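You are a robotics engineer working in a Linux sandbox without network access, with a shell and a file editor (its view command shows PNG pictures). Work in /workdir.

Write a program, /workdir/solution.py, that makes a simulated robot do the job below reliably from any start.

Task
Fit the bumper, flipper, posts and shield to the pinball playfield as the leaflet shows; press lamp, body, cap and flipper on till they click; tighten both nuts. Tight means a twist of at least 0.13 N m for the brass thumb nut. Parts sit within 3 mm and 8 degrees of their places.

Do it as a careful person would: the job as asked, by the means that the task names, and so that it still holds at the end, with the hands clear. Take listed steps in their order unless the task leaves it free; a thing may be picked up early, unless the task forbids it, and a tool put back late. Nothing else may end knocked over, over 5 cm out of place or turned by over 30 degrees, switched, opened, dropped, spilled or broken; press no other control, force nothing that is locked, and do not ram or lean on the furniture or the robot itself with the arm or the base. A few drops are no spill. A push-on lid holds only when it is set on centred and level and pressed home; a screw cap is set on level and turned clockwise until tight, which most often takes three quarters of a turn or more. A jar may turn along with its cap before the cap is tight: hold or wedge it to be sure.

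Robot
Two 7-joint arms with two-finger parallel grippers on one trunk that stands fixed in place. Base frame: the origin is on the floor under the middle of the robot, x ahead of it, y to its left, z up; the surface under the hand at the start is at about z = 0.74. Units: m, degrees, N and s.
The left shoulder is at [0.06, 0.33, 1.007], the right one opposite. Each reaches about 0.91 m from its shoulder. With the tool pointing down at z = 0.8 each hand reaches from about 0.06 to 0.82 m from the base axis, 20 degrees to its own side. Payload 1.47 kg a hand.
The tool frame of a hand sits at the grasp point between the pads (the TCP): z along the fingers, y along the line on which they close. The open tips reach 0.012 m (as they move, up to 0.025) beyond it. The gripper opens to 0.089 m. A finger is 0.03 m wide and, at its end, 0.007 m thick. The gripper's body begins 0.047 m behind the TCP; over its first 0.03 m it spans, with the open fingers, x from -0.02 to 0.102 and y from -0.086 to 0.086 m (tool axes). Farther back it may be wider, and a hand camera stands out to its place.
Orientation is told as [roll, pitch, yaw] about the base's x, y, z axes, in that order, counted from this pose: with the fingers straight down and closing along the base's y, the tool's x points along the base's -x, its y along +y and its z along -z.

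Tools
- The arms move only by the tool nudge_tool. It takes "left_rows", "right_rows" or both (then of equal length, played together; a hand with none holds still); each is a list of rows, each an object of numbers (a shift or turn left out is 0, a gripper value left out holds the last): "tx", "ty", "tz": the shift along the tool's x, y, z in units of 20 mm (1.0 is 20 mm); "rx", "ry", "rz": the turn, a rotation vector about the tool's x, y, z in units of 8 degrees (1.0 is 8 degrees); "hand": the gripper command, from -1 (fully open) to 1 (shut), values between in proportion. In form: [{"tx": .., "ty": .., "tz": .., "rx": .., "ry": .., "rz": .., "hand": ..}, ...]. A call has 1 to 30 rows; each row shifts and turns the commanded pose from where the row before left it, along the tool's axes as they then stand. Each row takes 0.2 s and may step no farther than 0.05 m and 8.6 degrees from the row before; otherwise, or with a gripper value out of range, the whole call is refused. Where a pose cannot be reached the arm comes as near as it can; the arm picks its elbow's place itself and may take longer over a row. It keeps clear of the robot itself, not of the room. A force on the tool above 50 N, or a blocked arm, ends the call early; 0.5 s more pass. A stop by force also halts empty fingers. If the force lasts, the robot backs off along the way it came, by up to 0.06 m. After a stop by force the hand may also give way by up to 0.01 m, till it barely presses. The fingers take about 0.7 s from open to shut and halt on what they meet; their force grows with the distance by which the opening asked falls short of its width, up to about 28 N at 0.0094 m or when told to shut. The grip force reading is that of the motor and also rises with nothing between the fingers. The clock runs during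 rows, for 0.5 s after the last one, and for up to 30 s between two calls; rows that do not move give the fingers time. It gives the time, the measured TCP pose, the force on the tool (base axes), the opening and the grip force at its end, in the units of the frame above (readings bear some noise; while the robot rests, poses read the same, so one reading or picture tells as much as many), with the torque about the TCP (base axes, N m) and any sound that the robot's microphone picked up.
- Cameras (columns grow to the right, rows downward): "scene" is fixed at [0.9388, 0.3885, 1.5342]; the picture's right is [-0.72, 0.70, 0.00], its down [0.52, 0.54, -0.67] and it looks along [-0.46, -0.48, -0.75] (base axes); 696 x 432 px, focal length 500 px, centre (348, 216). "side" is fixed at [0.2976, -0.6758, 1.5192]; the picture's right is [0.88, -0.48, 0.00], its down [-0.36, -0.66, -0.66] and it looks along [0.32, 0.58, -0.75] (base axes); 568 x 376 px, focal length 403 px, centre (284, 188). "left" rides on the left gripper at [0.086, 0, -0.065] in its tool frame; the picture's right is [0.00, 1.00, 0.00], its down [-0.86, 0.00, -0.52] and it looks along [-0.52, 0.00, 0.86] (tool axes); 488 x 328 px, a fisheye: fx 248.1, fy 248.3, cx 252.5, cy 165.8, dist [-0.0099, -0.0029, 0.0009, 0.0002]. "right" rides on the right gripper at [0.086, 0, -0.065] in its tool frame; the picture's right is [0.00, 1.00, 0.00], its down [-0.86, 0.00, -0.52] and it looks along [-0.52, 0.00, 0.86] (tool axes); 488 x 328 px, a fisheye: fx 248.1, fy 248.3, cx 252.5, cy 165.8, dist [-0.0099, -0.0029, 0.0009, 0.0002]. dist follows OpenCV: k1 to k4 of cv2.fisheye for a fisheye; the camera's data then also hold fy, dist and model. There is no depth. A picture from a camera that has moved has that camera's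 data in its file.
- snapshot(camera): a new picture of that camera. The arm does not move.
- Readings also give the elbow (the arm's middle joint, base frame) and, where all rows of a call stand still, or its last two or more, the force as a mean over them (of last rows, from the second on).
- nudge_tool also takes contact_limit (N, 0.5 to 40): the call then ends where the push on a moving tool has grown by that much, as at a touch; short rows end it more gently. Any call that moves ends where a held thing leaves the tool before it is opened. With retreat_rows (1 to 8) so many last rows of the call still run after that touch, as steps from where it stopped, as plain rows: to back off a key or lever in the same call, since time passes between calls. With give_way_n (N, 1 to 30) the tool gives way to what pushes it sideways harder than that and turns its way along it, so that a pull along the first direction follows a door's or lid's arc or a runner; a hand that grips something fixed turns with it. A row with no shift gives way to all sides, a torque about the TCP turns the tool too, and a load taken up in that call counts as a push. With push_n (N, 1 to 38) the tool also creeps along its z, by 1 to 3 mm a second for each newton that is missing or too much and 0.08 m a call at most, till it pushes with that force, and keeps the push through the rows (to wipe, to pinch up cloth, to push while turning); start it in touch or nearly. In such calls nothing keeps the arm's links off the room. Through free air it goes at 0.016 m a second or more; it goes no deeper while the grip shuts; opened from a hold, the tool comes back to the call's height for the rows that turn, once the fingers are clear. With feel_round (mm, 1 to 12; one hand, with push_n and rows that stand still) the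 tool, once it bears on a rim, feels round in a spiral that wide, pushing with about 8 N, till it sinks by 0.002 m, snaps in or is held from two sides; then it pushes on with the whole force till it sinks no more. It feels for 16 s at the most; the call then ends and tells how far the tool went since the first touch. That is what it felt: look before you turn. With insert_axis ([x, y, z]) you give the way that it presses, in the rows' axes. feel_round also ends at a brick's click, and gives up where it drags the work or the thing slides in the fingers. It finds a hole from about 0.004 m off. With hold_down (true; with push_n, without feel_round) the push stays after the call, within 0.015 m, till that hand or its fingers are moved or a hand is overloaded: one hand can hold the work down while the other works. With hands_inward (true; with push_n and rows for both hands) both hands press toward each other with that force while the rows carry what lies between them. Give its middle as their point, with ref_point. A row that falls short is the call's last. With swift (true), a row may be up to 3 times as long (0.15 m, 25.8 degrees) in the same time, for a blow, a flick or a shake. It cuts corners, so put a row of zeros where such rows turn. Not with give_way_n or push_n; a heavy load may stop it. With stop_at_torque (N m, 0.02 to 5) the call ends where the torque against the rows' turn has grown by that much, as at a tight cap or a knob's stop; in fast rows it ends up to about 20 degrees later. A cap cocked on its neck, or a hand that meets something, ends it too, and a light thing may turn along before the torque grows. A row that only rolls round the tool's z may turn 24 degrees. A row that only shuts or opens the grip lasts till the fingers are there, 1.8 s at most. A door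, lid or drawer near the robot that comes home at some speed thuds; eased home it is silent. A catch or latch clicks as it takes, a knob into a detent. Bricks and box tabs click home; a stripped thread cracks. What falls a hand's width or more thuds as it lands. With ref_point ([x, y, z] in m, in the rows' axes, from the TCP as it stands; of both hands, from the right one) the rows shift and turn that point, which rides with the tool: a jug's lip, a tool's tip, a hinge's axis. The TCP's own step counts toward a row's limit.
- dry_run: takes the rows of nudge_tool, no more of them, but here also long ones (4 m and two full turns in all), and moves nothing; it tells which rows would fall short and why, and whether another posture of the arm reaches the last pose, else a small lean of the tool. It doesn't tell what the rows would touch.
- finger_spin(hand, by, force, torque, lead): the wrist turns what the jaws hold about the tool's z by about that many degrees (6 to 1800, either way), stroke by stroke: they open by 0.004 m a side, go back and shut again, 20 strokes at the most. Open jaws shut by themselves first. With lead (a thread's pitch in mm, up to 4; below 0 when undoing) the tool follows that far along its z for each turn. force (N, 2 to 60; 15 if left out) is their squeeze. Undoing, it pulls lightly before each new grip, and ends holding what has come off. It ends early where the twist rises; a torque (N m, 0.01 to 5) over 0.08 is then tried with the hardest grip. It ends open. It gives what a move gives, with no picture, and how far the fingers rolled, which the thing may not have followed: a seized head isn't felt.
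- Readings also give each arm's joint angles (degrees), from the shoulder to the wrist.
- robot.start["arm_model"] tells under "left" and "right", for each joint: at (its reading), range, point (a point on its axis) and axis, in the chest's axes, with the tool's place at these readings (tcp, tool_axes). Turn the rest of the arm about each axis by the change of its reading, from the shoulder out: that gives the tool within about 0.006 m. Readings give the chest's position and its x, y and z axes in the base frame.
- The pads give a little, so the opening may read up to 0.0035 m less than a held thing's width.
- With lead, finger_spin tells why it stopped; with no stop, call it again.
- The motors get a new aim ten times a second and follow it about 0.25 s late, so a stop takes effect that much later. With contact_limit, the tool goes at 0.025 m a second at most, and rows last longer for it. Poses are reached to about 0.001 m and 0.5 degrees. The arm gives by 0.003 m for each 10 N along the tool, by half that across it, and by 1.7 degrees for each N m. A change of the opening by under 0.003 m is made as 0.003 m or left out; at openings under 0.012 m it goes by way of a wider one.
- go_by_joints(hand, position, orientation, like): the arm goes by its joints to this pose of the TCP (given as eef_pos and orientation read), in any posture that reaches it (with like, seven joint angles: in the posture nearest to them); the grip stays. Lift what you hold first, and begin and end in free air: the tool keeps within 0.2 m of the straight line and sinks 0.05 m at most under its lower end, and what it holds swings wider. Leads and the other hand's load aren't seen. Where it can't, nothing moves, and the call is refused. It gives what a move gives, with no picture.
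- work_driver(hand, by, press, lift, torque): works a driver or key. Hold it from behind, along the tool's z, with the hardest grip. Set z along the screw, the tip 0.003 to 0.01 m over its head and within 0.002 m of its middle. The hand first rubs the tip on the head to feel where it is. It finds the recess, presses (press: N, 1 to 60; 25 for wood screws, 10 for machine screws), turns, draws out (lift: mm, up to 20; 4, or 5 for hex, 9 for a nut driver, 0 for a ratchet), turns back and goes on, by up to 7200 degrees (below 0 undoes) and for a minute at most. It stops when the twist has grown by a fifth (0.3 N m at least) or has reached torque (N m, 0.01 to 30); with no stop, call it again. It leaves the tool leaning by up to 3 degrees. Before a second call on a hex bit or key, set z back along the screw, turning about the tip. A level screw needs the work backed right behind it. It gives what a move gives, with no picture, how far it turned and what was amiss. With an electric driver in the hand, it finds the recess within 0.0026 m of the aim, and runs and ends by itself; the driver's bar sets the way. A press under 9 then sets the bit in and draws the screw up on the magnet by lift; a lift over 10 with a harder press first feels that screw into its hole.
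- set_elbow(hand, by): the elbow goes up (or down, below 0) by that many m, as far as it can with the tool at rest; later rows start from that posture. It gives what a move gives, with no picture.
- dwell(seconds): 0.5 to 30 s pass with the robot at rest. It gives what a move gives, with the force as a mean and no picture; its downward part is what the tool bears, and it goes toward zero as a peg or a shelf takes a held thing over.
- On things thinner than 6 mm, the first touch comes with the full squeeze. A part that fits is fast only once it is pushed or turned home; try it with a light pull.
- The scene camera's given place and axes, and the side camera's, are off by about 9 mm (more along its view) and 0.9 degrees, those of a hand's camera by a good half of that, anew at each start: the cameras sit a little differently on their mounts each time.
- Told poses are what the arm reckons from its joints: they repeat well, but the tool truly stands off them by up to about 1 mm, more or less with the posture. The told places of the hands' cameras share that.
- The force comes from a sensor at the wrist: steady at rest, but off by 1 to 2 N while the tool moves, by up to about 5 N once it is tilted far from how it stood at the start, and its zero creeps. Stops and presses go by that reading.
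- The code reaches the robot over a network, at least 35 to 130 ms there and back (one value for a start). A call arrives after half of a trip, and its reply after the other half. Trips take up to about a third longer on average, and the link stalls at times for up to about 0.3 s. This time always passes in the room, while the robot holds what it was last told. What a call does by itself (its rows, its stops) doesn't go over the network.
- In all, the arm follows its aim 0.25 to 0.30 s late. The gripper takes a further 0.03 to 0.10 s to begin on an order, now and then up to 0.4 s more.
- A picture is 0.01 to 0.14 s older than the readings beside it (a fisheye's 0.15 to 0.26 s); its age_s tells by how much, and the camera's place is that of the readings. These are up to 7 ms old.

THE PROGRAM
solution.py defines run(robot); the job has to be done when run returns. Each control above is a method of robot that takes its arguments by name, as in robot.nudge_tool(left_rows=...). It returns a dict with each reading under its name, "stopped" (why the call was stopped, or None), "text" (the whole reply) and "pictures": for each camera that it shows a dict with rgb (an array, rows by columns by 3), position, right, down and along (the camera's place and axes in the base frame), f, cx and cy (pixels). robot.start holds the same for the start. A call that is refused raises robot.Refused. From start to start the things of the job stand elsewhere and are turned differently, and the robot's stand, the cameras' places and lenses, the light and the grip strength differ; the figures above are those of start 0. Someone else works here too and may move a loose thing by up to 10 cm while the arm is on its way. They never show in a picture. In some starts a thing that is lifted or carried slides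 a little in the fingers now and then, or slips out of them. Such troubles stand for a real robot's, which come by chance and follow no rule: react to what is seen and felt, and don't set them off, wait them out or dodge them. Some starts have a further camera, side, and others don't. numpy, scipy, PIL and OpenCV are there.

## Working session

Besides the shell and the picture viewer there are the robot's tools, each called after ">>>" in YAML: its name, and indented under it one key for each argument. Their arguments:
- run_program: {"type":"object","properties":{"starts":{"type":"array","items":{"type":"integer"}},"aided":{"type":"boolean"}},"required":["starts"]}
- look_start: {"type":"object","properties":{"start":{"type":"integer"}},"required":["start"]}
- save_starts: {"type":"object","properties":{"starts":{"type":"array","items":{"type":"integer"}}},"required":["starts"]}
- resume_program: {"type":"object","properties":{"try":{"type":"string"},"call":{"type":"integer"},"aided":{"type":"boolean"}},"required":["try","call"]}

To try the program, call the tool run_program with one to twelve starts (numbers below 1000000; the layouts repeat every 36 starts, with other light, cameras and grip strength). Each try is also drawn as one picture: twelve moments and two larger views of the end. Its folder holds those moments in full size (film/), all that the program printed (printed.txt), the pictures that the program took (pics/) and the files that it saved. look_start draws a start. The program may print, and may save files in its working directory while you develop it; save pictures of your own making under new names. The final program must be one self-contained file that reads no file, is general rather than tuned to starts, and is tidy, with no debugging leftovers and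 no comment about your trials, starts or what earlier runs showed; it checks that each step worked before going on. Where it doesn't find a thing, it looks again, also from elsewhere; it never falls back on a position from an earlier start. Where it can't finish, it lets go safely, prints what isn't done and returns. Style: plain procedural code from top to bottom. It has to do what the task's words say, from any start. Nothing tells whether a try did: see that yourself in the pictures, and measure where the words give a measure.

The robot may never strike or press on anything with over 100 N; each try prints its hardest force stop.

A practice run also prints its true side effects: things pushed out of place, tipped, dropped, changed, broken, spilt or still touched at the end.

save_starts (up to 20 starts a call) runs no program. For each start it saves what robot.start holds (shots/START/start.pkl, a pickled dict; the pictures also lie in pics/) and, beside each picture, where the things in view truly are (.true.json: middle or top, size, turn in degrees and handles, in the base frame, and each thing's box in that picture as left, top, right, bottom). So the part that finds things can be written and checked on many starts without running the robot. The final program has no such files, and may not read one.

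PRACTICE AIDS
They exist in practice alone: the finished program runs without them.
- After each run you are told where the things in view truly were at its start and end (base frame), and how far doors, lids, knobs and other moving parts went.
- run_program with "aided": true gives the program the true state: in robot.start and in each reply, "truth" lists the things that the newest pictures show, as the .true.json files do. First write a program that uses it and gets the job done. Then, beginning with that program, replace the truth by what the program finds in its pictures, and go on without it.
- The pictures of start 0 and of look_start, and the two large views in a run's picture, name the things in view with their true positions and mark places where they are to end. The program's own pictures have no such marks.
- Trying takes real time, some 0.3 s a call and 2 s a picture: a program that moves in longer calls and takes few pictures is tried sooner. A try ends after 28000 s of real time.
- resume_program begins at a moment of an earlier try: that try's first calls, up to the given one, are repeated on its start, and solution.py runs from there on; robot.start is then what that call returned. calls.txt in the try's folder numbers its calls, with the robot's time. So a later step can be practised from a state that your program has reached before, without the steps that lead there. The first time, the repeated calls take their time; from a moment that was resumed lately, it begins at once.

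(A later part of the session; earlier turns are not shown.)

```bash
cd /workdir && wc -l src/*.py && cat ed.py mk.sh fin.sh && cat src/a_base.py
```

```text
   157 src/a_base.py
   202 src/b_arm.py
   155 src/c_board.py
    27 src/d_calib.py
   208 src/e_shapes.py
   387 src/f_find.py
   118 src/g_room.py
   273 src/h_plan.py
   192 src/i_look.py
   345 src/j_hand.py
    84 src/k_run.py
  2148 total
def sub(p,a,b,new):
    "replaces from the text a up to (not including) b; b None = to the end"
    p='/workdir/src/'+p+'.py'; s=open(p).read(); assert s.count(a)==1,(a,s.count(a)); i=s.index(a); j=len(s) if b is None else s.index(b,i+len(a))
    open(p,'w').write(s[:i]+new+s[j:])
def rep(p,a,new,n=1):
    p='/workdir/src/'+p+'.py'; s=open(p).read(); assert s.count(a)==n,(a,s.count(a)); open(p,'w').write(s.replace(a,new))
# development build: one file with the dev hooks in
cd /workdir; ./build.sh
(echo 'import sys; sys.path.insert(0,"/workdir"); import dev'; cat core.py) > solution.py
python3 -m pyflakes core.py 2>/dev/null | grep -Ev "'(note_plan|note|st|keep|heard|true_offset|checkpoint|begin_dev|end_dev)'"
cd /workdir; ./build.sh; grep -v '#dev$' core.py > solution.py; python3 -m pyflakes solution.py; wc -l solution.py; awk 'length>122{print FILENAME": "FNR": "length}' solution.py
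"""Assemble the pinball playfield piece as its leaflet shows.

Lengths are in metres and angles in degrees unless a name says otherwise.
Poses are 4 x 4 matrices in the base frame.
"""
import functools
import itertools
from types import SimpleNamespace

import cv2
import numpy as np
from scipy.ndimage import gaussian_filter1d, maximum_filter1d
from scipy.optimize import least_squares
from scipy.spatial import KDTree
from scipy.spatial.transform import Rotation

MM = 0.001
HANDS = ("left", "right")
TABLE_Z = 0.74
UP = np.array([0.0, 0.0, 1.0])


# ---------------------------------------------------------------- geometry

def unit(v):
    v = np.asarray(v, float)
    return v / (np.linalg.norm(v, axis=-1, keepdims=True) + 1e-12)


def frame(position=(0, 0, 0), rotation=np.eye(3)):
    pose = np.eye(4)
    pose[:3, :3] = rotation
    pose[:3, 3] = position
    return pose


def shift(x=0.0, y=0.0, z=0.0):
    return frame((x, y, z))


def turn(axis, degrees):
    return frame(rotation=Rotation.from_euler(axis, degrees, degrees=True).as_matrix())


def twist(x):
    """The pose given by a shift in millimetres and a rotation vector in degrees."""
    return frame(np.asarray(x[:3]) * MM, Rotation.from_rotvec(np.radians(x[3:6])).as_matrix())


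def untwist(pose):
    return np.r_[pose[:3, 3] / MM, np.degrees(Rotation.from_matrix(pose[:3, :3]).as_rotvec())]


def inverse(pose):
    return frame(-pose[:3, 3] @ pose[:3, :3], pose[:3, :3].T)


def apply(pose, points):
    """Carries points by one pose, or by each of a stack of poses."""
    return np.asarray(points) @ np.swapaxes(pose[..., :3, :3], -1, -2) + (
        pose[:3, 3] if pose.ndim == 2 else pose[:, None, :3, 3])


def heading(v):
    return np.degrees(np.arctan2(v[1], v[0]))


def wrap(degrees):
    return (degrees + 180) % 360 - 180


def upright(x, y, z, yaw=0.0):
    return shift(x, y, z) @ turn("z", yaw)


def arc(centre, radius, count, start=0.0, end=360.0):
    """Points on a circular arc in the plane and their outward normals."""
    angles = np.radians(start + (end - start) * (np.arange(count) + 0.5) / count)
    normals = np.c_[np.cos(angles), np.sin(angles)]
    return np.asarray(centre) + radius * normals, normals


def rounded_outline(centres, radii, step):
    """Points and normals round the hull of circles that are listed anticlockwise."""
    centres = np.array(centres, float)
    count = len(centres)
    sides = []
    for i in range(count):
        span = centres[(i + 1) % count] - centres[i]
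        taper = (radii[i] - radii[(i + 1) % count]) / np.linalg.norm(span)
        sides.append(heading(span) - np.degrees(np.arccos(taper)))
    pieces = []
    for i in range(count):
        sweep = (sides[i] - sides[i - 1]) % 360
        pieces.append(arc(centres[i], radii[i], int(np.radians(sweep) * radii[i] / step) + 1,
                          sides[i - 1], sides[i - 1] + sweep))
        normal = np.array([np.cos(np.radians(sides[i])), np.sin(np.radians(sides[i]))])
        first = centres[i] + radii[i] * normal
        last = centres[(i + 1) % count] + radii[(i + 1) % count] * normal
        points = np.linspace(first, last, int(np.linalg.norm(last - first) / step) + 2)
        pieces.append((points, np.tile(normal, (len(points), 1))))
    return np.vstack([p for p, _ in pieces]), np.vstack([n for _, n in pieces])


def lifted(points, z=0.0):
    return np.c_[points, np.full(len(points), z)]


# ---------------------------------------------------------------- cameras

def make_view(picture):
    axes = np.array([picture["right"], picture["down"], picture["along"]]).T
    told = frame(picture["position"], Rotation.from_matrix(axes).as_matrix())
    return SimpleNamespace(
        rgb=np.asarray(picture["rgb"], np.float32), told=told, pose=told,
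        focus=np.array([picture["f"], picture.get("fy", picture["f"])]),
        centre=np.array([picture["cx"], picture["cy"]]), dist=picture.get("dist"),
        clear=np.ones(picture["rgb"].shape[:2], np.float32), grain=None, paints={}, hand=None)


def to_pixels(view, local):
    """Pixels of points that are given in the camera's own frame."""
    if view.dist is None:
        scale = 1 / np.maximum(local[..., 2], 1e-3)
    else:
        radius = np.hypot(local[..., 0], local[..., 1]) + 1e-12
        angle = np.arctan2(radius, local[..., 2])
        square = np.minimum(angle * angle, 2.0)
        k = view.dist
        scale = angle * (1 + square * (k[0] + square * (k[1] + square * (k[2] + square * k[3])))) / radius
    return view.centre + view.focus * local[..., :2] * scale[..., None]


def project(view, points):
    return to_pixels(view, (np.asarray(points) - view.pose[:3, 3]) @ view.pose[:3, :3])


def sample(image, pixels):
    """Bilinear values of an image at pixels of any array shape; zero outside it."""
    flat = np.ascontiguousarray(pixels, np.float32).reshape(-1, 2)
    padded = np.zeros(((len(flat) // 512 + 1) * 512, 2), np.float32)
    padded[:len(flat)] = flat
    values = cv2.remap(image, padded.reshape(-1, 512, 2), None, cv2.INTER_LINEAR)
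    return values.reshape(len(padded), -1)[:len(flat)].reshape(pixels.shape[:-1] + image.shape[2:])


def plane_grid(low, high, step, z=0.0):
    """Points of a level grid; rows run along y and columns along x."""
    x, y = np.meshgrid(np.arange(low[0], high[0], step), np.arange(low[1], high[1], step))
    return np.stack([x, y, np.full_like(x, z)], -1)


def flatten(view, grid, blur=0.0):
    """The picture laid onto a grid of points, and where it shows the grid."""
    pixels = project(view, grid)
    rgb = cv2.GaussianBlur(view.rgb, (0, 0), blur) if blur else view.rgb
    return sample(rgb, pixels), sample(view.clear, pixels) > 0.9
```

```bash
cd /workdir && cat src/b_arm.py src/d_calib.py
```

```text
# ---------------------------------------------------------------- kinematics

TOOL_DOWN = np.diag([-1.0, 1.0, -1.0, 1.0])
CAMERA_IN_TOOL = shift(0.0864, 0, -0.064) @ turn("y", -31.1) @ turn("z", 90)
FULL_OPENING = 0.0885


def make_arm(start, hand):
    model = {key: np.array(value, float) for key, value in start["arm_model"][hand].items()}
    chest = np.array(start["chest position"])
    return SimpleNamespace(
        name=hand, side=1 if hand == "left" else -1, at=model["at"], limits=model["range"],
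        points=model["point"] + chest, axes=unit(model["axis"]), shoulder=model["point"][0] + chest,
        home=frame(model["tcp"] + chest, Rotation.from_matrix(model["tool_axes"].T).as_matrix()),
        mount=np.eye(4), aim=None, held=None)


def forward(arm, joints):
    """Tool poses, joint places and joint axes for a stack of joint angles."""
    angles = np.radians(joints - arm.at)[..., None, None]
    cross = np.cross(np.eye(3), arm.axes[:, None])
    links = np.zeros((len(joints), 7, 4, 4))
    links[..., :3, :3] = np.sin(angles) * cross + (1 - np.cos(angles)) * (cross @ cross)
    links[..., :3, 3:] = -links[..., :3, :3] @ arm.points[..., None]
    carried = np.stack(list(itertools.accumulate(np.swapaxes(links + np.eye(4), 0, 1), np.matmul)), 1)
    places = carried[..., :3, :3] @ arm.points[..., None] + carried[..., :3, 3:]
    return carried[:, 6] @ arm.home, places[..., 0], (carried[..., :3, :3] @ arm.axes[..., None])[..., 0]


def solve_joints(arm, poses, seed=None):
    """Elbow-up joint angles for a stack of tool poses, and which poses they reach."""
    if seed is None:
        wrist = poses[:, :3, 3] - 0.25 * poses[:, :3, 2] - arm.shoulder
        joints = np.tile([0.0, 15, 0, 115, 0, 70, 0], (len(poses), 1))
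        joints[:, 0] = -arm.side * heading(wrist.T)
        rest = np.swapaxes(forward(arm, joints)[0], 1, 2)[:, :3, :3] @ poses[:, :3, :3]
        joints[:, 6] = -arm.side * heading((rest[:, 0, 0] + rest[:, 1, 1], rest[:, 1, 0] - rest[:, 0, 1]))
    else:
        joints = np.array(np.broadcast_to(seed, (len(poses), 7)), float)
    freedom = np.array([1, 1, 0.5, 1, 1, 1, 1])
    for _ in range(25):
        tool, places, axes = forward(arm, joints)
        spin = Rotation.from_matrix(poses[:, :3, :3] @ np.swapaxes(tool[:, :3, :3], 1, 2)).as_rotvec()
        error = np.c_[poses[:, :3, 3] - tool[:, :3, 3], 0.2 * spin]
        if abs(error).max() < 1e-5:
            break
        rates = np.concatenate([np.cross(axes, tool[:, None, :3, 3] - places), 0.2 * axes], 2) * freedom[:, None]
        pull = np.linalg.solve(np.swapaxes(rates, 1, 2) @ rates + 1e-4 * np.eye(6), error[..., None])
        step = np.degrees((rates @ pull)[..., 0] * freedom)
        joints += step * np.minimum(1, 20 / (abs(step).max(1, keepdims=True) + 1e-9))
        if seed is None:
            joints[:, 6] = wrap(joints[:, 6])
        joints = np.clip(joints, arm.limits[:, 0] + 3, arm.limits[:, 1] - 3)
    return joints, np.linalg.norm(error, axis=1) < 0.0005


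def tool_pose(position, azimuth, tilt=0.0, spin=0.0):
    """A hand with its camera toward the azimuth, its fingers swung that way by tilt, then rolled by spin."""
    return upright(*position, azimuth) @ turn("y", -tilt) @ turn("x", 180) @ turn("z", spin)


def tip_reach(opening):
    """How far the fingertips stand beyond the tool point at an opening."""
    return np.interp(opening / MM, (0, 15, 30, 45, 60, 75, 89), (24.4, 25.1, 24.8, 23.4, 20.9, 17.2, 12)) * MM


def hand_boxes(opening):
    """The hand as boxes (low corner, high corner) in the tool frame; the first eight are its fingers."""
    pad, tip = opening / 2 / MM, tip_reach(opening) / MM
    finger = np.array([[(-15, pad, tip - 7), (15, pad + 7, tip)],
                       [(-15, pad, tip - 40), (15, pad + 14, tip - 7)],
                       [(-15, pad + 2, tip - 55), (15, pad + 24, tip - 40)],
                       [(-12, pad + 2, -80), (12, min(pad + 47, 86), tip - 54)]])
    body = [[(-30, -54, -190), (38, 54, -45)], [(-56, -17, -120), (-30, 17, -82)], [(38, -15, -125), (106, 15, -55)]]
    return np.sort(np.concatenate([finger, finger * (1, -1, 1), body]), 1) * MM


def box_points(low, high, step):
    """Points all over the faces of a box."""
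    lines = [np.linspace(a, b, int((b - a) / step) + 2) for a, b in zip(low, high)]
    points = np.stack(np.meshgrid(*lines), -1).reshape(-1, 3)
    return points[((points == low) | (points == high)).any(1)]


# ---------------------------------------------------------------- moving

def reading(job, arm, name):
    return np.array(job.state[f"{arm.name}_{name}"], float)


def gap_now(job, arm):
    return float(reading(job, arm, "opening"))


def gripping(job, arm):
    """Whether the part that was taken is still between the fingers."""
    return arm.held is not None and gap_now(job, arm) > 0.0015


def tool_now(job, arm):
    return shift(*reading(job, arm, "eef_pos")) @ turn("xyz", reading(job, arm, "orientation")) @ TOOL_DOWN


def rows_between(start, end, step, turn_step=8.0):
    """Rows for nudge_tool along a straight line with an even turn."""
    change = untwist(inverse(start) @ end)
    count = int(max(np.linalg.norm(change[:3]) * MM / step, np.linalg.norm(change[3:]) / turn_step) - 1e-6) + 1
    rows = []
    for i in range(count):
        ahead = change[:3] @ twist(change * i / count)[:3, :3]
        rows.append(dict(zip(("tx", "ty", "tz", "rx", "ry", "rz"),
                             map(float, np.r_[ahead / 20, change[3:] / 8] / count))))
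    return rows


def call(job, control, **arguments):
    """Uses one of the robot's controls and listens for a click; gives the reason if it was stopped or refused."""
    try:
        job.state = {**job.state, **getattr(job.robot, control)(**arguments)}
    except job.robot.Refused as refusal:
        note("   refused", control, str(refusal)[:150]) #dev
        return f"refused: {refusal}"
    job.settled = control in ("dwell", "snapshot")
    job.clicked |= "snap" in job.state["text"].partition("heard:")[2].partition("\n")[0]
    heard(job) #dev
    return job.state["stopped"]


def nudge(job, arm, rows, **options):
    return call(job, "nudge_tool", **{f"{arm.name}_rows": rows}, **options)


def glide(job, arm, pose, step=0.02, **options):
    """Moves the tool straight to a pose; gives the reason if it was stopped."""
    rows = rows_between(arm.aim, pose, step)
    stopped = None
    while rows and not stopped:
        stopped = nudge(job, arm, rows[:30], **options)
        rows = rows[30:]
    arm.aim = tool_now(job, arm) if stopped else pose
    return stopped


def swing(job, arm, joints, pose=None):
    """Goes to a posture, and if given its exact pose, in hops on which the hand strays little; False if it fails."""
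    start = reading(job, arm, "joint angles")
    path = apply(forward(arm, np.linspace(start, joints, 21))[0], [(0, 0, 0), CAMERA_IN_TOOL[:3, 3]])
    bulge = path - np.linspace(path[0], path[-1], 21)
    hops = max(np.sqrt(np.linalg.norm(bulge[:, 0], axis=1).max() / 0.13), np.sqrt(abs(bulge[..., 2].min()) / 0.02),
               abs(joints - start)[4:6].max() / 60, abs(joints - start)[6] / 125)
    postures = np.linspace(start, joints, int(hops) + 2)[1:]
    poses = forward(arm, postures)[0]
    if pose is not None:
        poses[-1] = pose
    for posture, aim in zip(postures, poses):
        angles = Rotation.from_matrix((aim @ TOOL_DOWN)[:3, :3]).as_euler("xyz", degrees=True)
        if call(job, "go_by_joints", hand=arm.name, position=aim[:3, 3].tolist(), orientation=angles.tolist(),
                like=posture.tolist()):
            call(job, "dwell", seconds=0.5)
            arm.aim = tool_now(job, arm)
            return False
        if abs(reading(job, arm, "joint angles") - posture).max() > 25: note("   posture", reading(job, arm, "joint angles").round(), posture.round()) #dev
        arm.aim = aim
    return True


def home_in(job, arm, pose):
    """Makes up for what the tool, in free air, misses a pose by."""
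    for _ in range(2):
        if abs(untwist(inverse(pose) @ tool_now(job, arm))).max() > 0.5:
            glide(job, arm, pose @ inverse(tool_now(job, arm)) @ arm.aim)
    arm.aim = pose


def set_opening(job, arm, width):
    nudge(job, arm, [{"hand": float(np.clip(1 - 2 * (width + 0.0005) / 0.089, -1, 1))}])


def look(job, arm):
    """A picture from a hand at rest, with the camera's corrected place."""
    if not job.settled:
        call(job, "dwell", seconds=0.5)
    call(job, "snapshot", camera=arm.name)
    view = make_view(job.state["pictures"][arm.name])
    view.hand, view.tool, view.opening = arm.name, tool_now(job, arm), gap_now(job, arm)
    return mounted(view, arm.mount)


def mounted(view, mount, fingers=True):
    """Gives a hand's view its camera's true place and blanks the lens's rim and the hand itself."""
    view.pose = view.told @ mount
    covered = cv2.morphologyEx(np.uint8(view.rgb.max(-1) < 14), cv2.MORPH_OPEN, np.ones((9, 9)))
    covered[:, 80:-80] = 0
    covered = cv2.dilate(covered, np.ones((7, 7)))
    covered[302:] = 1
    for low, high in hand_boxes(view.opening)[:8 * fingers]:
        pixels = project(view, apply(view.tool, box_points(low, high, 0.02)))
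        cv2.fillConvexPoly(covered, cv2.convexHull(np.int32(pixels.round())), 1)
    view.clear, view.grain = np.float32(1 - covered), None
    return view


# ---------------------------------------------------------------- calibrating the hand cameras

def locate_print(view, near):
    """The playfield's pose in a view whose camera may be a centimetre or two off."""
    rough, _ = match_print(view, near)
    return track_print(view, rough, (10, 7, 4, 2.5, 2), (15, 15, 15, 2, 2, 4))


def fit_mount(views, tracks):
    """The camera's true place on its hand and the playfield's pose, from several views of the print."""
    first = tracks[0].pose
    guess = upright(*first[:2, 3], TABLE_Z + BOARD_TOP, heading(first[:, 0]))
    sway = np.array([0.25, 0.25, 0.25, 0.04, 0.04, 0.04])

    def costs(x):
        board = guess @ twist(x[6:12])
        terms = [x[:12] / (10, 10, 15, 1, 1, 1, 50, 50, 0.3, 0.15, 0.15, 10), x[12:] / np.tile(sway, len(views))]
        for i, (view, track) in enumerate(zip(views, tracks)):
            to_camera = inverse(view.told @ twist(x[:6])) @ board @ twist(x[12 + 6 * i:18 + 6 * i])
            misses = ((to_pixels(view, apply(to_camera, track.points)) - track.pixels) * track.across).sum(1)
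            terms.append(misses / 0.6)
        return np.concatenate(terms)

    x = least_squares(costs, np.zeros(12 + 6 * len(views)), method="lm", max_nfev=600).x
    return twist(x[:6]), guess @ twist(x[6:12])
```

```bash
cd /workdir && cat src/g_room.py src/h_plan.py
```

```text
# ---------------------------------------------------------------- what stands in the way

MARGINS_MM = (1, 2, 4, 7, 12, 20)


def disc(radius):
    return cv2.getStructuringElement(cv2.MORPH_ELLIPSE, (2 * radius + 1,) * 2)


def make_relief(job, without=None):
    """Height maps of all that stands on the table, widened by each of the margins."""
    clouds = [part_points(part) for part in job.parts if part is not without]
    clouds += [apply(job.board, plane_grid(-BOARD_HALF, BOARD_HALF + MM, 2 * MM)), apply(job.board, PINS.points)]
    slope = plane_grid((-0.003, -0.2115), (0.2, 0.212), 3 * MM)
    slope[..., 2] = np.interp(slope[..., 0], (-0.003, 0.128), (0.002, 0.27))
    clouds += [apply(leaflet, slope) for leaflet in job.leaflets]
    points = np.vstack([cloud.reshape(-1, 3) for cloud in clouds] + [job.clutter])
    size = np.int32(np.round((WORK_HIGH - WORK_LOW) / MM))
    heights = np.full(size[::-1], TABLE_Z, np.float32)
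    cells = np.clip(np.int32(np.round((points[:, :2] - WORK_LOW) / MM)), 0, size - 1)
    np.maximum.at(heights, (cells[:, 1], cells[:, 0]), points[:, 2])
    x, y = (WORK_LOW[i] + MM * np.arange(size[i]) for i in (0, 1))
    heights[np.ix_(abs(y - job.board[1, 3]) > PATCH_HALF + 0.06, x > 0.4)] = 1.04
    relief = [cv2.morphologyEx(heights, cv2.MORPH_CLOSE, np.ones((5, 5)))]
    for step in np.diff((0,) + MARGINS_MM):
        relief.append(cv2.dilate(relief[-1], disc(step)))
    return relief[1:]


def margin(relief, points):
    """For each of some point sets the sideways room, in millimetres, by which it clears the relief."""
    points = np.float32(points)
    cells = np.clip(np.int32((points[..., :2] - WORK_LOW) / MM + 0.5), 0, np.array(relief[0].shape[::-1]) - 1)
    sets, near = np.nonzero(points[..., 2] < relief[-1][cells[..., 1], cells[..., 0]] + MM)
    room = np.full(len(points), MARGINS_MM[-1])
    for heights, narrower in reversed(list(zip(relief, (0,) + MARGINS_MM))):
        room[sets[points[sets, near, 2] < heights[cells[sets, near, 1], cells[sets, near, 0]] + MM]] = narrower
    return room


@functools.cache
def hand_points(*openings, spare=0.005):
    """Points on the fingers at some openings and, with room to spare, on the hand and its wrist."""
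    points = [box_points(*box, step) for opening in openings
              for box, step in zip(hand_boxes(opening), 2 * (0.004, 0.007, 0.01, 0.015))]
    points += [box_points(low - spare, high + spare, 0.016) for low, high in hand_boxes(0)[8:]]
    return np.vstack(points + [box_points((-0.05, -0.06, -0.3), (0.05, 0.06, -0.19), 0.025)])


def forearm_points(arm, joints):
    """Points on the forearm for a stack of joint angles."""
    places = forward(arm, joints)[1]
    spine = np.linspace(places[:, 3], places[:, 4], 9, axis=1)
    return (spine[:, :, None] + 0.06 * unit(box_points((-1, -1, -1), (1, 1, 0), 1.1))).reshape(len(joints), -1, 3)


# ---------------------------------------------------------------- travelling

CARRY_Z = 0.925
HIGH_Z = 1.09


def park_pose(arm):
    return tool_pose((0.27, 0.56 * arm.side, HIGH_Z), 45 * arm.side)


def is_parked(arm):
    return np.linalg.norm(arm.aim[:3, 3] - park_pose(arm)[:3, 3]) < 0.02


def drawn_in(arm, joints):
    """The same bearing and roll, with the hand high and near the shoulder; a load stays over the table."""
    reach, height = (0.36, HIGH_Z) if arm.held is None else (0.46, 0.97)
    posture = solve_joints(arm, tool_pose((*arm.shoulder[:2] + (reach, 0), height), 0)[None])[0][0]
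    posture[0] = -arm.side * heading(forward(arm, joints[None])[1][0, 4] - arm.shoulder)
    posture[6] = joints[6]
    return posture


def route_is_clear(arm, relief, points, route):
    """Whether joint moves through these postures keep at least as clear as their ends are."""
    joints = np.vstack([np.linspace(a, b, int(abs(b - a)[:6].max() / 1.5 + abs(b - a)[6] / 10) + 2)
                        for a, b in zip(route, route[1:])])
    room = margin(relief, np.hstack([apply(forward(arm, joints)[0], points), forearm_points(arm, joints)]) - 0.012 * UP)
    return room.min() >= min(room[0], room[-1]) and (room[3:-3] > 0).all()


def travel(job, arm, pose, relief):
    """Takes the hand through free air to a pose, once the other hand is out of the way."""
    other = job.arms[HANDS[arm.name == "left"]]
    if not is_parked(other) and not np.allclose(pose, park_pose(arm)):
        travel(job, other, park_pose(other), relief)
    (goal,), (reached,) = solve_joints(arm, pose[None])
    if not reached:
        return False
    points = hand_points(round(gap_now(job, arm), 3))
    if arm.held is not None:
        points = np.vstack([points, apply(arm.held.in_hand, SHAPES[arm.held.name].points[::5])])
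    for simplest in (0, 0, 1, 3):
        if arm.held is not None and not gripping(job, arm):
            break
        now = reading(job, arm, "joint angles")
        first, second = drawn_in(arm, now), drawn_in(arm, goal)
        routes = ([], [second], [first], [first, second])[simplest:]
        clear = (stops for stops in routes if route_is_clear(arm, relief, points, [now, *stops, goal]))
        stops = next(clear, routes[-1])
        if all(swing(job, arm, stop) for stop in stops) and swing(job, arm, goal, pose):
            return True
    return False


def raised(poses):
    """Tool poses lifted straight up to where hand and load pass over the work."""
    poses = poses.copy()
    poses[..., 2, 3] = np.maximum(poses[..., 2, 3] + 0.05, CARRY_Z)
    return poses


# ---------------------------------------------------------------- choosing how to hold a part

def grip(point, width, depth, azimuths=(90, 270), floor=1.5, cost=0.0, tilts=(0, 180), rough=False):
    """Where the pads take a part that rests within a range of tilts, in its own frame and in millimetres.

    The tips reach a depth past the point and stay above the floor; the camera faces one of the azimuths.
    A rough grip is only good for fetching the part out into the open.
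    """
    return SimpleNamespace(point=np.array(point) * MM, width=width * MM, depth=depth * MM, azimuths=azimuths,
                           floor=floor * MM, cost=cost, tilts=tilts, rough=rough)


def shield_grip(corner, height, **options):
    """From a corner of the shield to the side across from it."""
    first, second = np.delete(HOLES_MM, corner, 0)
    along = unit(second - first)
    across = first + along * ((HOLES_MM[corner] - first) @ along) - HOLES_MM[corner]
    return grip((*HOLES_MM[corner] + across / 2, height), np.linalg.norm(across) + 19.4, 8.5,
                (heading(along), heading(-along)), **options)


GRIPS = {
    "spring": [grip((0, 0, 5.5), 21.4, 4)],
    "skirt": [grip((0, 0, 14.5), 25.6, 5, floor=9.5, tilts=(0, 20)), grip((0, 0, 0.5), 54, 6, tilts=(100, 180))],
    "ring": [grip((0, 0, 42.5), 74, 7, tilts=(0, 150)),
             grip((0, 0, 42.5), 56, 7, (0, 180, 30, -30, 150, 210), tilts=(0, 10)),
             grip((0, 0, 22), 71, 8, tilts=(150, 180)),
             *(grip((0, y, 41.2), 5, 6, (0, 180), tilts=(25, 100), rough=True) for y in (24, -24)),
             *(grip((x, 0, 20), 4.4, 5, rough=True) for x in (33, -33))],
    "lamp": [grip((0, 0, 16.5), 12.8, 5), grip((0, 0, 13), 26, 5, (0, 180), rough=True)],
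    "body": [grip((0, 0, 25), 48, 6)],
    "cap": [grip((0, 0, 11), 55.7, 5)],
    "flipper": [grip((0, 0, 10), 24.1, 6, (0, 180), tilts=(0, 30)), grip((26, 0, 10), 77, 6, cost=1.5),
                *(grip((x, 0, 13), 25 - 0.19 * x, 6, (0, 180), rough=True) for x in (0, 8, 28))],
    "post": [grip((0, 0, 14), 15, 7), grip((0, 0, 20.5), 13, 3.5, floor=16.5, cost=2, tilts=(0, 10))],
    "shield": [spot for corner in range(3) for spot in (
        shield_grip(corner, 4, floor=-12, tilts=(0, 90)), shield_grip(corner, 4, cost=2, tilts=(0, 90)),
        shield_grip(corner, -1, tilts=(90, 180)))],
    "nut": [grip((0, 0, 9), 19.3, 5, tilts=(0, 150)), grip((0, 0, 6.5), 19.3, 5, tilts=(150, 180))],
}
TILTS = (0, 10, -10, 20, -20, 28.5, -28.5, 36, -36, 45, 51, 57, 64)
TOPPLING_TILT = 68


def tilt_of(pose):
    return np.degrees(np.arccos(np.clip(pose[2, 2], -1, 1)))


def fingers_fit(part, hold):
    """Whether the open fingers stay clear of the part that they are to hold."""
    points = apply(inverse(hold.tool), SHAPES[part.name].points)
    boxes = hand_boxes(hold.opening)[[0, 1, 4, 5], :, None]
    return not ((points > boxes[:, 0] - 2 * MM) & (points < boxes[:, 1] + 2 * MM)).all(-1).any()


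def holds_at(part, spot, hand, rough):
    """The holds with the pads on a spot of a part and the hand turned a given way."""
    point, tip = apply(part.pose, spot.point), tip_reach(spot.width)
    floor = part_points(part)[:, 2].min() + (spot.floor if tilt_of(part.pose) < 8 else 1.5 * MM)
    floor = max(floor, TABLE_Z + 1.5 * MM)
    lowest = 0.015 * abs(hand[2, 0]) + (spot.width / 2 + 0.014) * abs(hand[2, 1])
    options, taken, holds = [], [], []
    for aside in np.array((0, 4, -4, 8, -8, 10.5, -10.5, 12.5, -12.5)) * MM:
        tool = frame(point) @ hand @ shift(aside, 0, spot.depth - tip)
        tool[2, 3] += max(floor + lowest - apply(tool, (0, 0, tip))[2], 0)
        x, y, z = apply(inverse(tool), point)
        inset = min(0.015 - abs(x), tip - z)
        local = inverse(part.pose) @ tool @ shift(y=y)
        if inset > 1.5 * MM:
            cost = 0.004 / inset + abs(x) / 0.02 + (3 - tilt_of(hand) / 60) ** 2
            cost += 0 if rough else 6 - tilt_of(local) / 30
            options.append((spot.cost + cost, x, local))
    for cost, x, local in sorted(options, key=lambda option: option[0]):
        if all(abs(x - other) > 6 * MM for other in taken):
            taken.append(x)
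            for extra, play in enumerate((0.014, 0.007, 0.026)[:2 + rough]):
                opening = min(spot.width + play, FULL_OPENING)
                holds.append(SimpleNamespace(tool=local, point=spot.point, width=spot.width, opening=opening,
                                             cost=cost + extra, rough=rough))
    return holds


def holds_of(part, rough=False):
    """The ways to hold a part as it lies, with the simplest first; each has the tool's pose in the part's frame."""
    holds = []
    standing = KINDS[part.name].period == 0 and abs(part.pose[2, 2]) > 0.99
    slants = (0, 15, -15, 30, -30, 45, -45) if rough and not standing else (0,)
    for spot in GRIPS[part.name]:
        if spot.rough > rough or not spot.tilts[0] <= tilt_of(part.pose) <= spot.tilts[1]:
            continue
        azimuths = spot.azimuths[:1] if standing else spot.azimuths
        for azimuth, skew, roll, tilt in itertools.product(azimuths, slants, slants, TILTS):
            slant = np.hypot(skew, 1.3 * roll)
            if spot.width * np.sin(np.radians(slant)) < 0.02:
                hand = tool_pose((0, 0, 0), heading(part.pose[:, 0]) + azimuth + skew, tilt) @ turn("x", roll)
                for hold in holds_at(part, spot, hand, rough):
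                    hold.cost += (slant / 25) ** 2
                    holds.append(hold)
    return sorted(holds, key=lambda hold: hold.cost)


def variants(name, pose, step=15):
    """The poses in which a part is just the same."""
    step = KINDS[name].period or (step if abs(pose[2, 2]) > 0.99 else 180)
    return np.array([pose @ turn("z", yaw) for yaw in range(0, 360, step)])


def efforts(arm, relief, tools, points):
    """How hard it is for an arm to take each of some tool poses; endless where it lacks reach or room."""
    costs = np.full(len(tools), np.inf)
    wrists = tools[:, :3, 3] - 0.25 * tools[:, :3, 2] - arm.shoulder
    usable = np.flatnonzero((np.linalg.norm(wrists, axis=1) < 0.73) & (-arm.side * heading(wrists.T) < 60))
    usable = usable[margin(relief, apply(tools[usable], points[::7])) > 0]
    if len(usable):
        outward = tools[usable]
        outward[:, :3, 3] += 0.008 * unit(wrists[usable] * (1, 1, 0))
        joints, reached = solve_joints(arm, np.concatenate([outward, raised(outward)]))
        reached = reached.reshape(2, -1).all(0)
        joints, usable = joints[:len(usable)][reached], usable[reached]
    if len(usable):
        room = margin(relief, np.hstack([apply(tools[usable], points), forearm_points(arm, joints)]))
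        spare = np.minimum(joints - arm.limits[:, 0], arm.limits[:, 1] - joints).min(1)
        costs[usable] = np.where((room > 0) & (spare > 8), 4 / np.maximum(room, 1), np.inf)
        costs[usable] += (joints[:, 6] / 250) ** 2 + (joints[:, 4] / 90) ** 2 + (15 / spare) ** 2
        costs[usable] += np.clip(2.5 - joints[:, 5] / 10, 0, 3)
    return costs


def easiest(job, relief, tools, opening, extra=0.0):
    """The arm and the tool pose that are the least effort, or (None, None)."""
    costs = np.array([efforts(arm, relief, tools, hand_points(opening)) + extra + 0.3 * is_parked(arm)
                      for arm in job.arms.values()])
    hand, best = np.unravel_index(costs.argmin(), costs.shape)
    return (job.arms[HANDS[hand]], tools[best]) if np.isfinite(costs.min()) else (None, None)


def failed_before(job, tools):
    """What it costs to try again tool poses like those that have failed."""
    return sum(5 * (np.linalg.norm((tools - miss) * (1, 1, 1, 12), axis=(1, 2)) < 0.6) for miss in job.misses)


def plan_move(job, relief, part, goals, limit=np.inf, direct=True, rough=False):
    """The easiest way for one hand to take a part to one of some poses, on its pin or else on the table; or None.

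    The goals may be a function of the hold. With a nut the hand must be free to go round a little at the pin.
    Where the hand would meet the table first, the part is let go just above it.
    """
    best = None
    spread = 5 if part.name == "nut" and direct else 1
    starts = variants(part.name, part.pose, 5 if rough else 15) if abs(part.pose[2, 2]) > 0.99 else part.pose[None]
    for hold, arm in itertools.product(holds_of(part, rough), job.arms.values()):
        if hold.cost + 0.5 > limit:
            break
        points = hand_points(hold.width, hold.opening, spare=0.001 if rough else 0.005)
        first = hold.cost + efforts(arm, relief, starts @ hold.tool, points) + failed_before(job, starts @ hold.tool)
        if min(first) + 0.25 >= limit or rough and not fingers_fit(part, hold):
            continue
        ends = np.array(goals(hold) if callable(goals) else goals)
        gaps = np.clip(TABLE_Z + 1.5 * MM - apply(ends @ hold.tool, points)[..., 2].min(1), 0, 0 if direct else 0.025)
        ends[:, 2, 3] += gaps
        second = maximum_filter1d(efforts(arm, relief, ends @ hold.tool, points), spread, mode="wrap")
        second += failed_before(job, ends @ hold.tool) + gaps / 0.003
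        if min(first) + min(second) < limit:
            limit = min(first) + min(second)
            best = SimpleNamespace(arm=arm, part=part, hold=hold, start=starts[first.argmin()], relief=relief,
                                   goal=ends[second.argmin()], gap=gaps[second.argmin()], cost=limit, direct=direct)
    return best


def free_spots(job, relief, inset=0.0):
    """Places on the bare table with room round them, and an inset more to its edge, as near as may be to both arms."""
    grid = plane_grid(WORK_LOW, WORK_HIGH, MAP_STEP)[..., :2]
    bare = cv2.erode(job.table, disc(int(inset / MAP_STEP)))
    bare[sample(relief[0], (grid - WORK_LOW) / MM) >= TABLE_Z + MM] = 0
    room = np.minimum(cv2.distanceTransform(bare, cv2.DIST_L2, 5) * MAP_STEP, 0.065)
    return peaks(np.float32(room * (1 - 0.6 * np.linalg.norm(grid - (0.42, 0), axis=-1))), 0.2, 4, 0.025)


def plan_set_down(job, relief, part, goals):
    """The easiest way to lay a part elsewhere, or anew on its rest, so that it can be fitted from there, or None."""
    stages = []
    stands = [(spot, 0.0) for spot in free_spots(job, relief)]
    if part.name == "shield":
        stands.append((middle_of(part), part.pose[2, 3] - TABLE_Z))
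    for spot, height in stands:
        for pose in rest_poses(part.name, spot, KINDS[part.name].tilts[0], height, 45):
            onward = plan_move(job, relief, SimpleNamespace(name=part.name, pose=pose), goals,
                               min([np.inf] + [cost + 2 for cost, _, level in stages if level == height]))
            stages += [(onward.cost, pose, height)] if onward else []
    best, limit = None, np.inf
    for cost, pose, _ in sorted(stages, key=lambda stage: stage[0]):
        plan = plan_move(job, relief, part, variants(part.name, shift(z=MM) @ pose), limit - cost, direct=False)
        if plan:
            best, limit = plan, cost + plan.cost
    return best


def laid_poses(part, spots, tilt, hold):
    """Poses on the table for a held part that is tipped round the line between the pads to a tilt."""
    axis = (part.pose @ hold.tool)[:3, 1] * (tilt_of(part.pose) - tilt)
    pose = min((twist((0, 0, 0, *way * axis)) @ part.pose for way in (1, -1)), key=tilt_of)
    points = apply(pose, SHAPES[part.name].points)
    pose = shift(*-points[:, :2].mean(0), -points[:, 2].min()) @ pose
    return np.array([upright(*spot, TABLE_Z + MM, yaw) for spot in spots for yaw in range(0, 360, 30)]) @ pose


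def plan_step(job, step, parts):
    """How to bring one of some loose parts to its seat.

    That is done directly if it can be and hasn't failed twice in that way, or else by way of the table,
    where a part is righted or brought within reach.
    """
    goals = variants(step.name, job.board @ step.seat @ shift(z=step.drop))
    choices = [(make_relief(job, part), part) for part in parts]
    ready = [(relief, part) for relief, part in choices if tilt_of(part.pose) < 110 and abs(part.pose[2, 0]) < 0.15]
    plans = [plan_move(job, relief, part, goals) for relief, part in ready
             if tilt_of(part.pose) < KINDS[part.name].tilts[0] + 20]
    plan = min(filter(None, plans), key=lambda plan: plan.cost, default=None)
    for relief, part in ready:
        if not plan or failed_before(job, plan.goal[None] @ plan.hold.tool) > 5:
            plan = plan_set_down(job, relief, part, goals) or plan
    for (relief, part), rough in itertools.product(choices, (False, True)):
        tilt = tilt_of(part.pose) if rough else 90 if 90 in KINDS[part.name].fallen else TOPPLING_TILT
        spots = free_spots(job, relief, 0.0 if rough else 0.05)
        if spots and (rough or tilt_of(part.pose) > 110):
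            ends = functools.partial(laid_poses, part, spots, tilt)
            plan = plan or plan_move(job, relief, part, ends, direct=False, rough=rough)
    return plan


def plan_slide(job, part):
    """A free place for the playfield, near its first one and no farther off, where it least hinders taking a part."""
    others = np.vstack([job.clutter] + [part_points(other) for name in KINDS for other in loose_parts(job, name)])
    corners = box_points((*-BOARD_HALF, 0), (*BOARD_HALF, 0), 1)
    before, choices = job.board, [(np.inf, job.board)]
    for way in arc((0, 0), 0.038, 9, 85, 275)[0]:
        pose = shift(*job.home + way - before[:2, 3]) @ before
        if off_board(pose, others).min() > 0.003 and sample(job.table, to_cells(apply(pose, corners))).all():
            move_board(job, pose)
            plan = plan_move(job, make_relief(job, part), part, part.pose[None], direct=False)
            choices.append(((plan.cost if plan else 99) - 20 * off_board(pose, middle_of(part)), pose))
    move_board(job, before)
    return min(choices, key=lambda choice: choice[0])[1]


# ---------------------------------------------------------------- the leaflet's steps

def leaflet_step(name, at, seat, entry, yaw=0, drop=0.0, click=False):
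    """A part's place on the playfield, with its heights in millimetres: seated, and on meeting its pin.

    It may be let go by the drop above its seat; the rest of the way it is pressed or screwed.
    """
    return SimpleNamespace(name=name, seat=upright(*np.array((*at, seat)) * MM, yaw), rise=(entry - seat) * MM,
                           drop=drop * MM, click=click, part=None, done=False)


def leaflet_steps():
    return [leaflet_step("spring", BUMPER_MM, 0, 33),
            leaflet_step("skirt", BUMPER_MM, 2.8, 33),
            leaflet_step("ring", BUMPER_MM, -14.3, 6),
            leaflet_step("lamp", BUMPER_MM, 24.7, 33, drop=4.5, click=True),
            leaflet_step("body", BUMPER_MM, 21, 51, drop=1.3, click=True),
            leaflet_step("cap", BUMPER_MM, 46.2, 52, drop=1.3, click=True),
            leaflet_step("flipper", SHAFT_MM, 1.9, 17, yaw=210, drop=1.3, click=True),
            *(leaflet_step("post", stud, 0, 36) for stud in STUDS_MM),
            leaflet_step("shield", np.mean(STUDS_MM, 0), 24, 36),
            *(leaflet_step("nut", stud, 27, 36, drop=5.3) for stud in STUDS_MM[1:])]


def loose_parts(job, name):
    return [part for part in job.parts if part.name == name and all(part is not step.part for step in job.steps)]
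```

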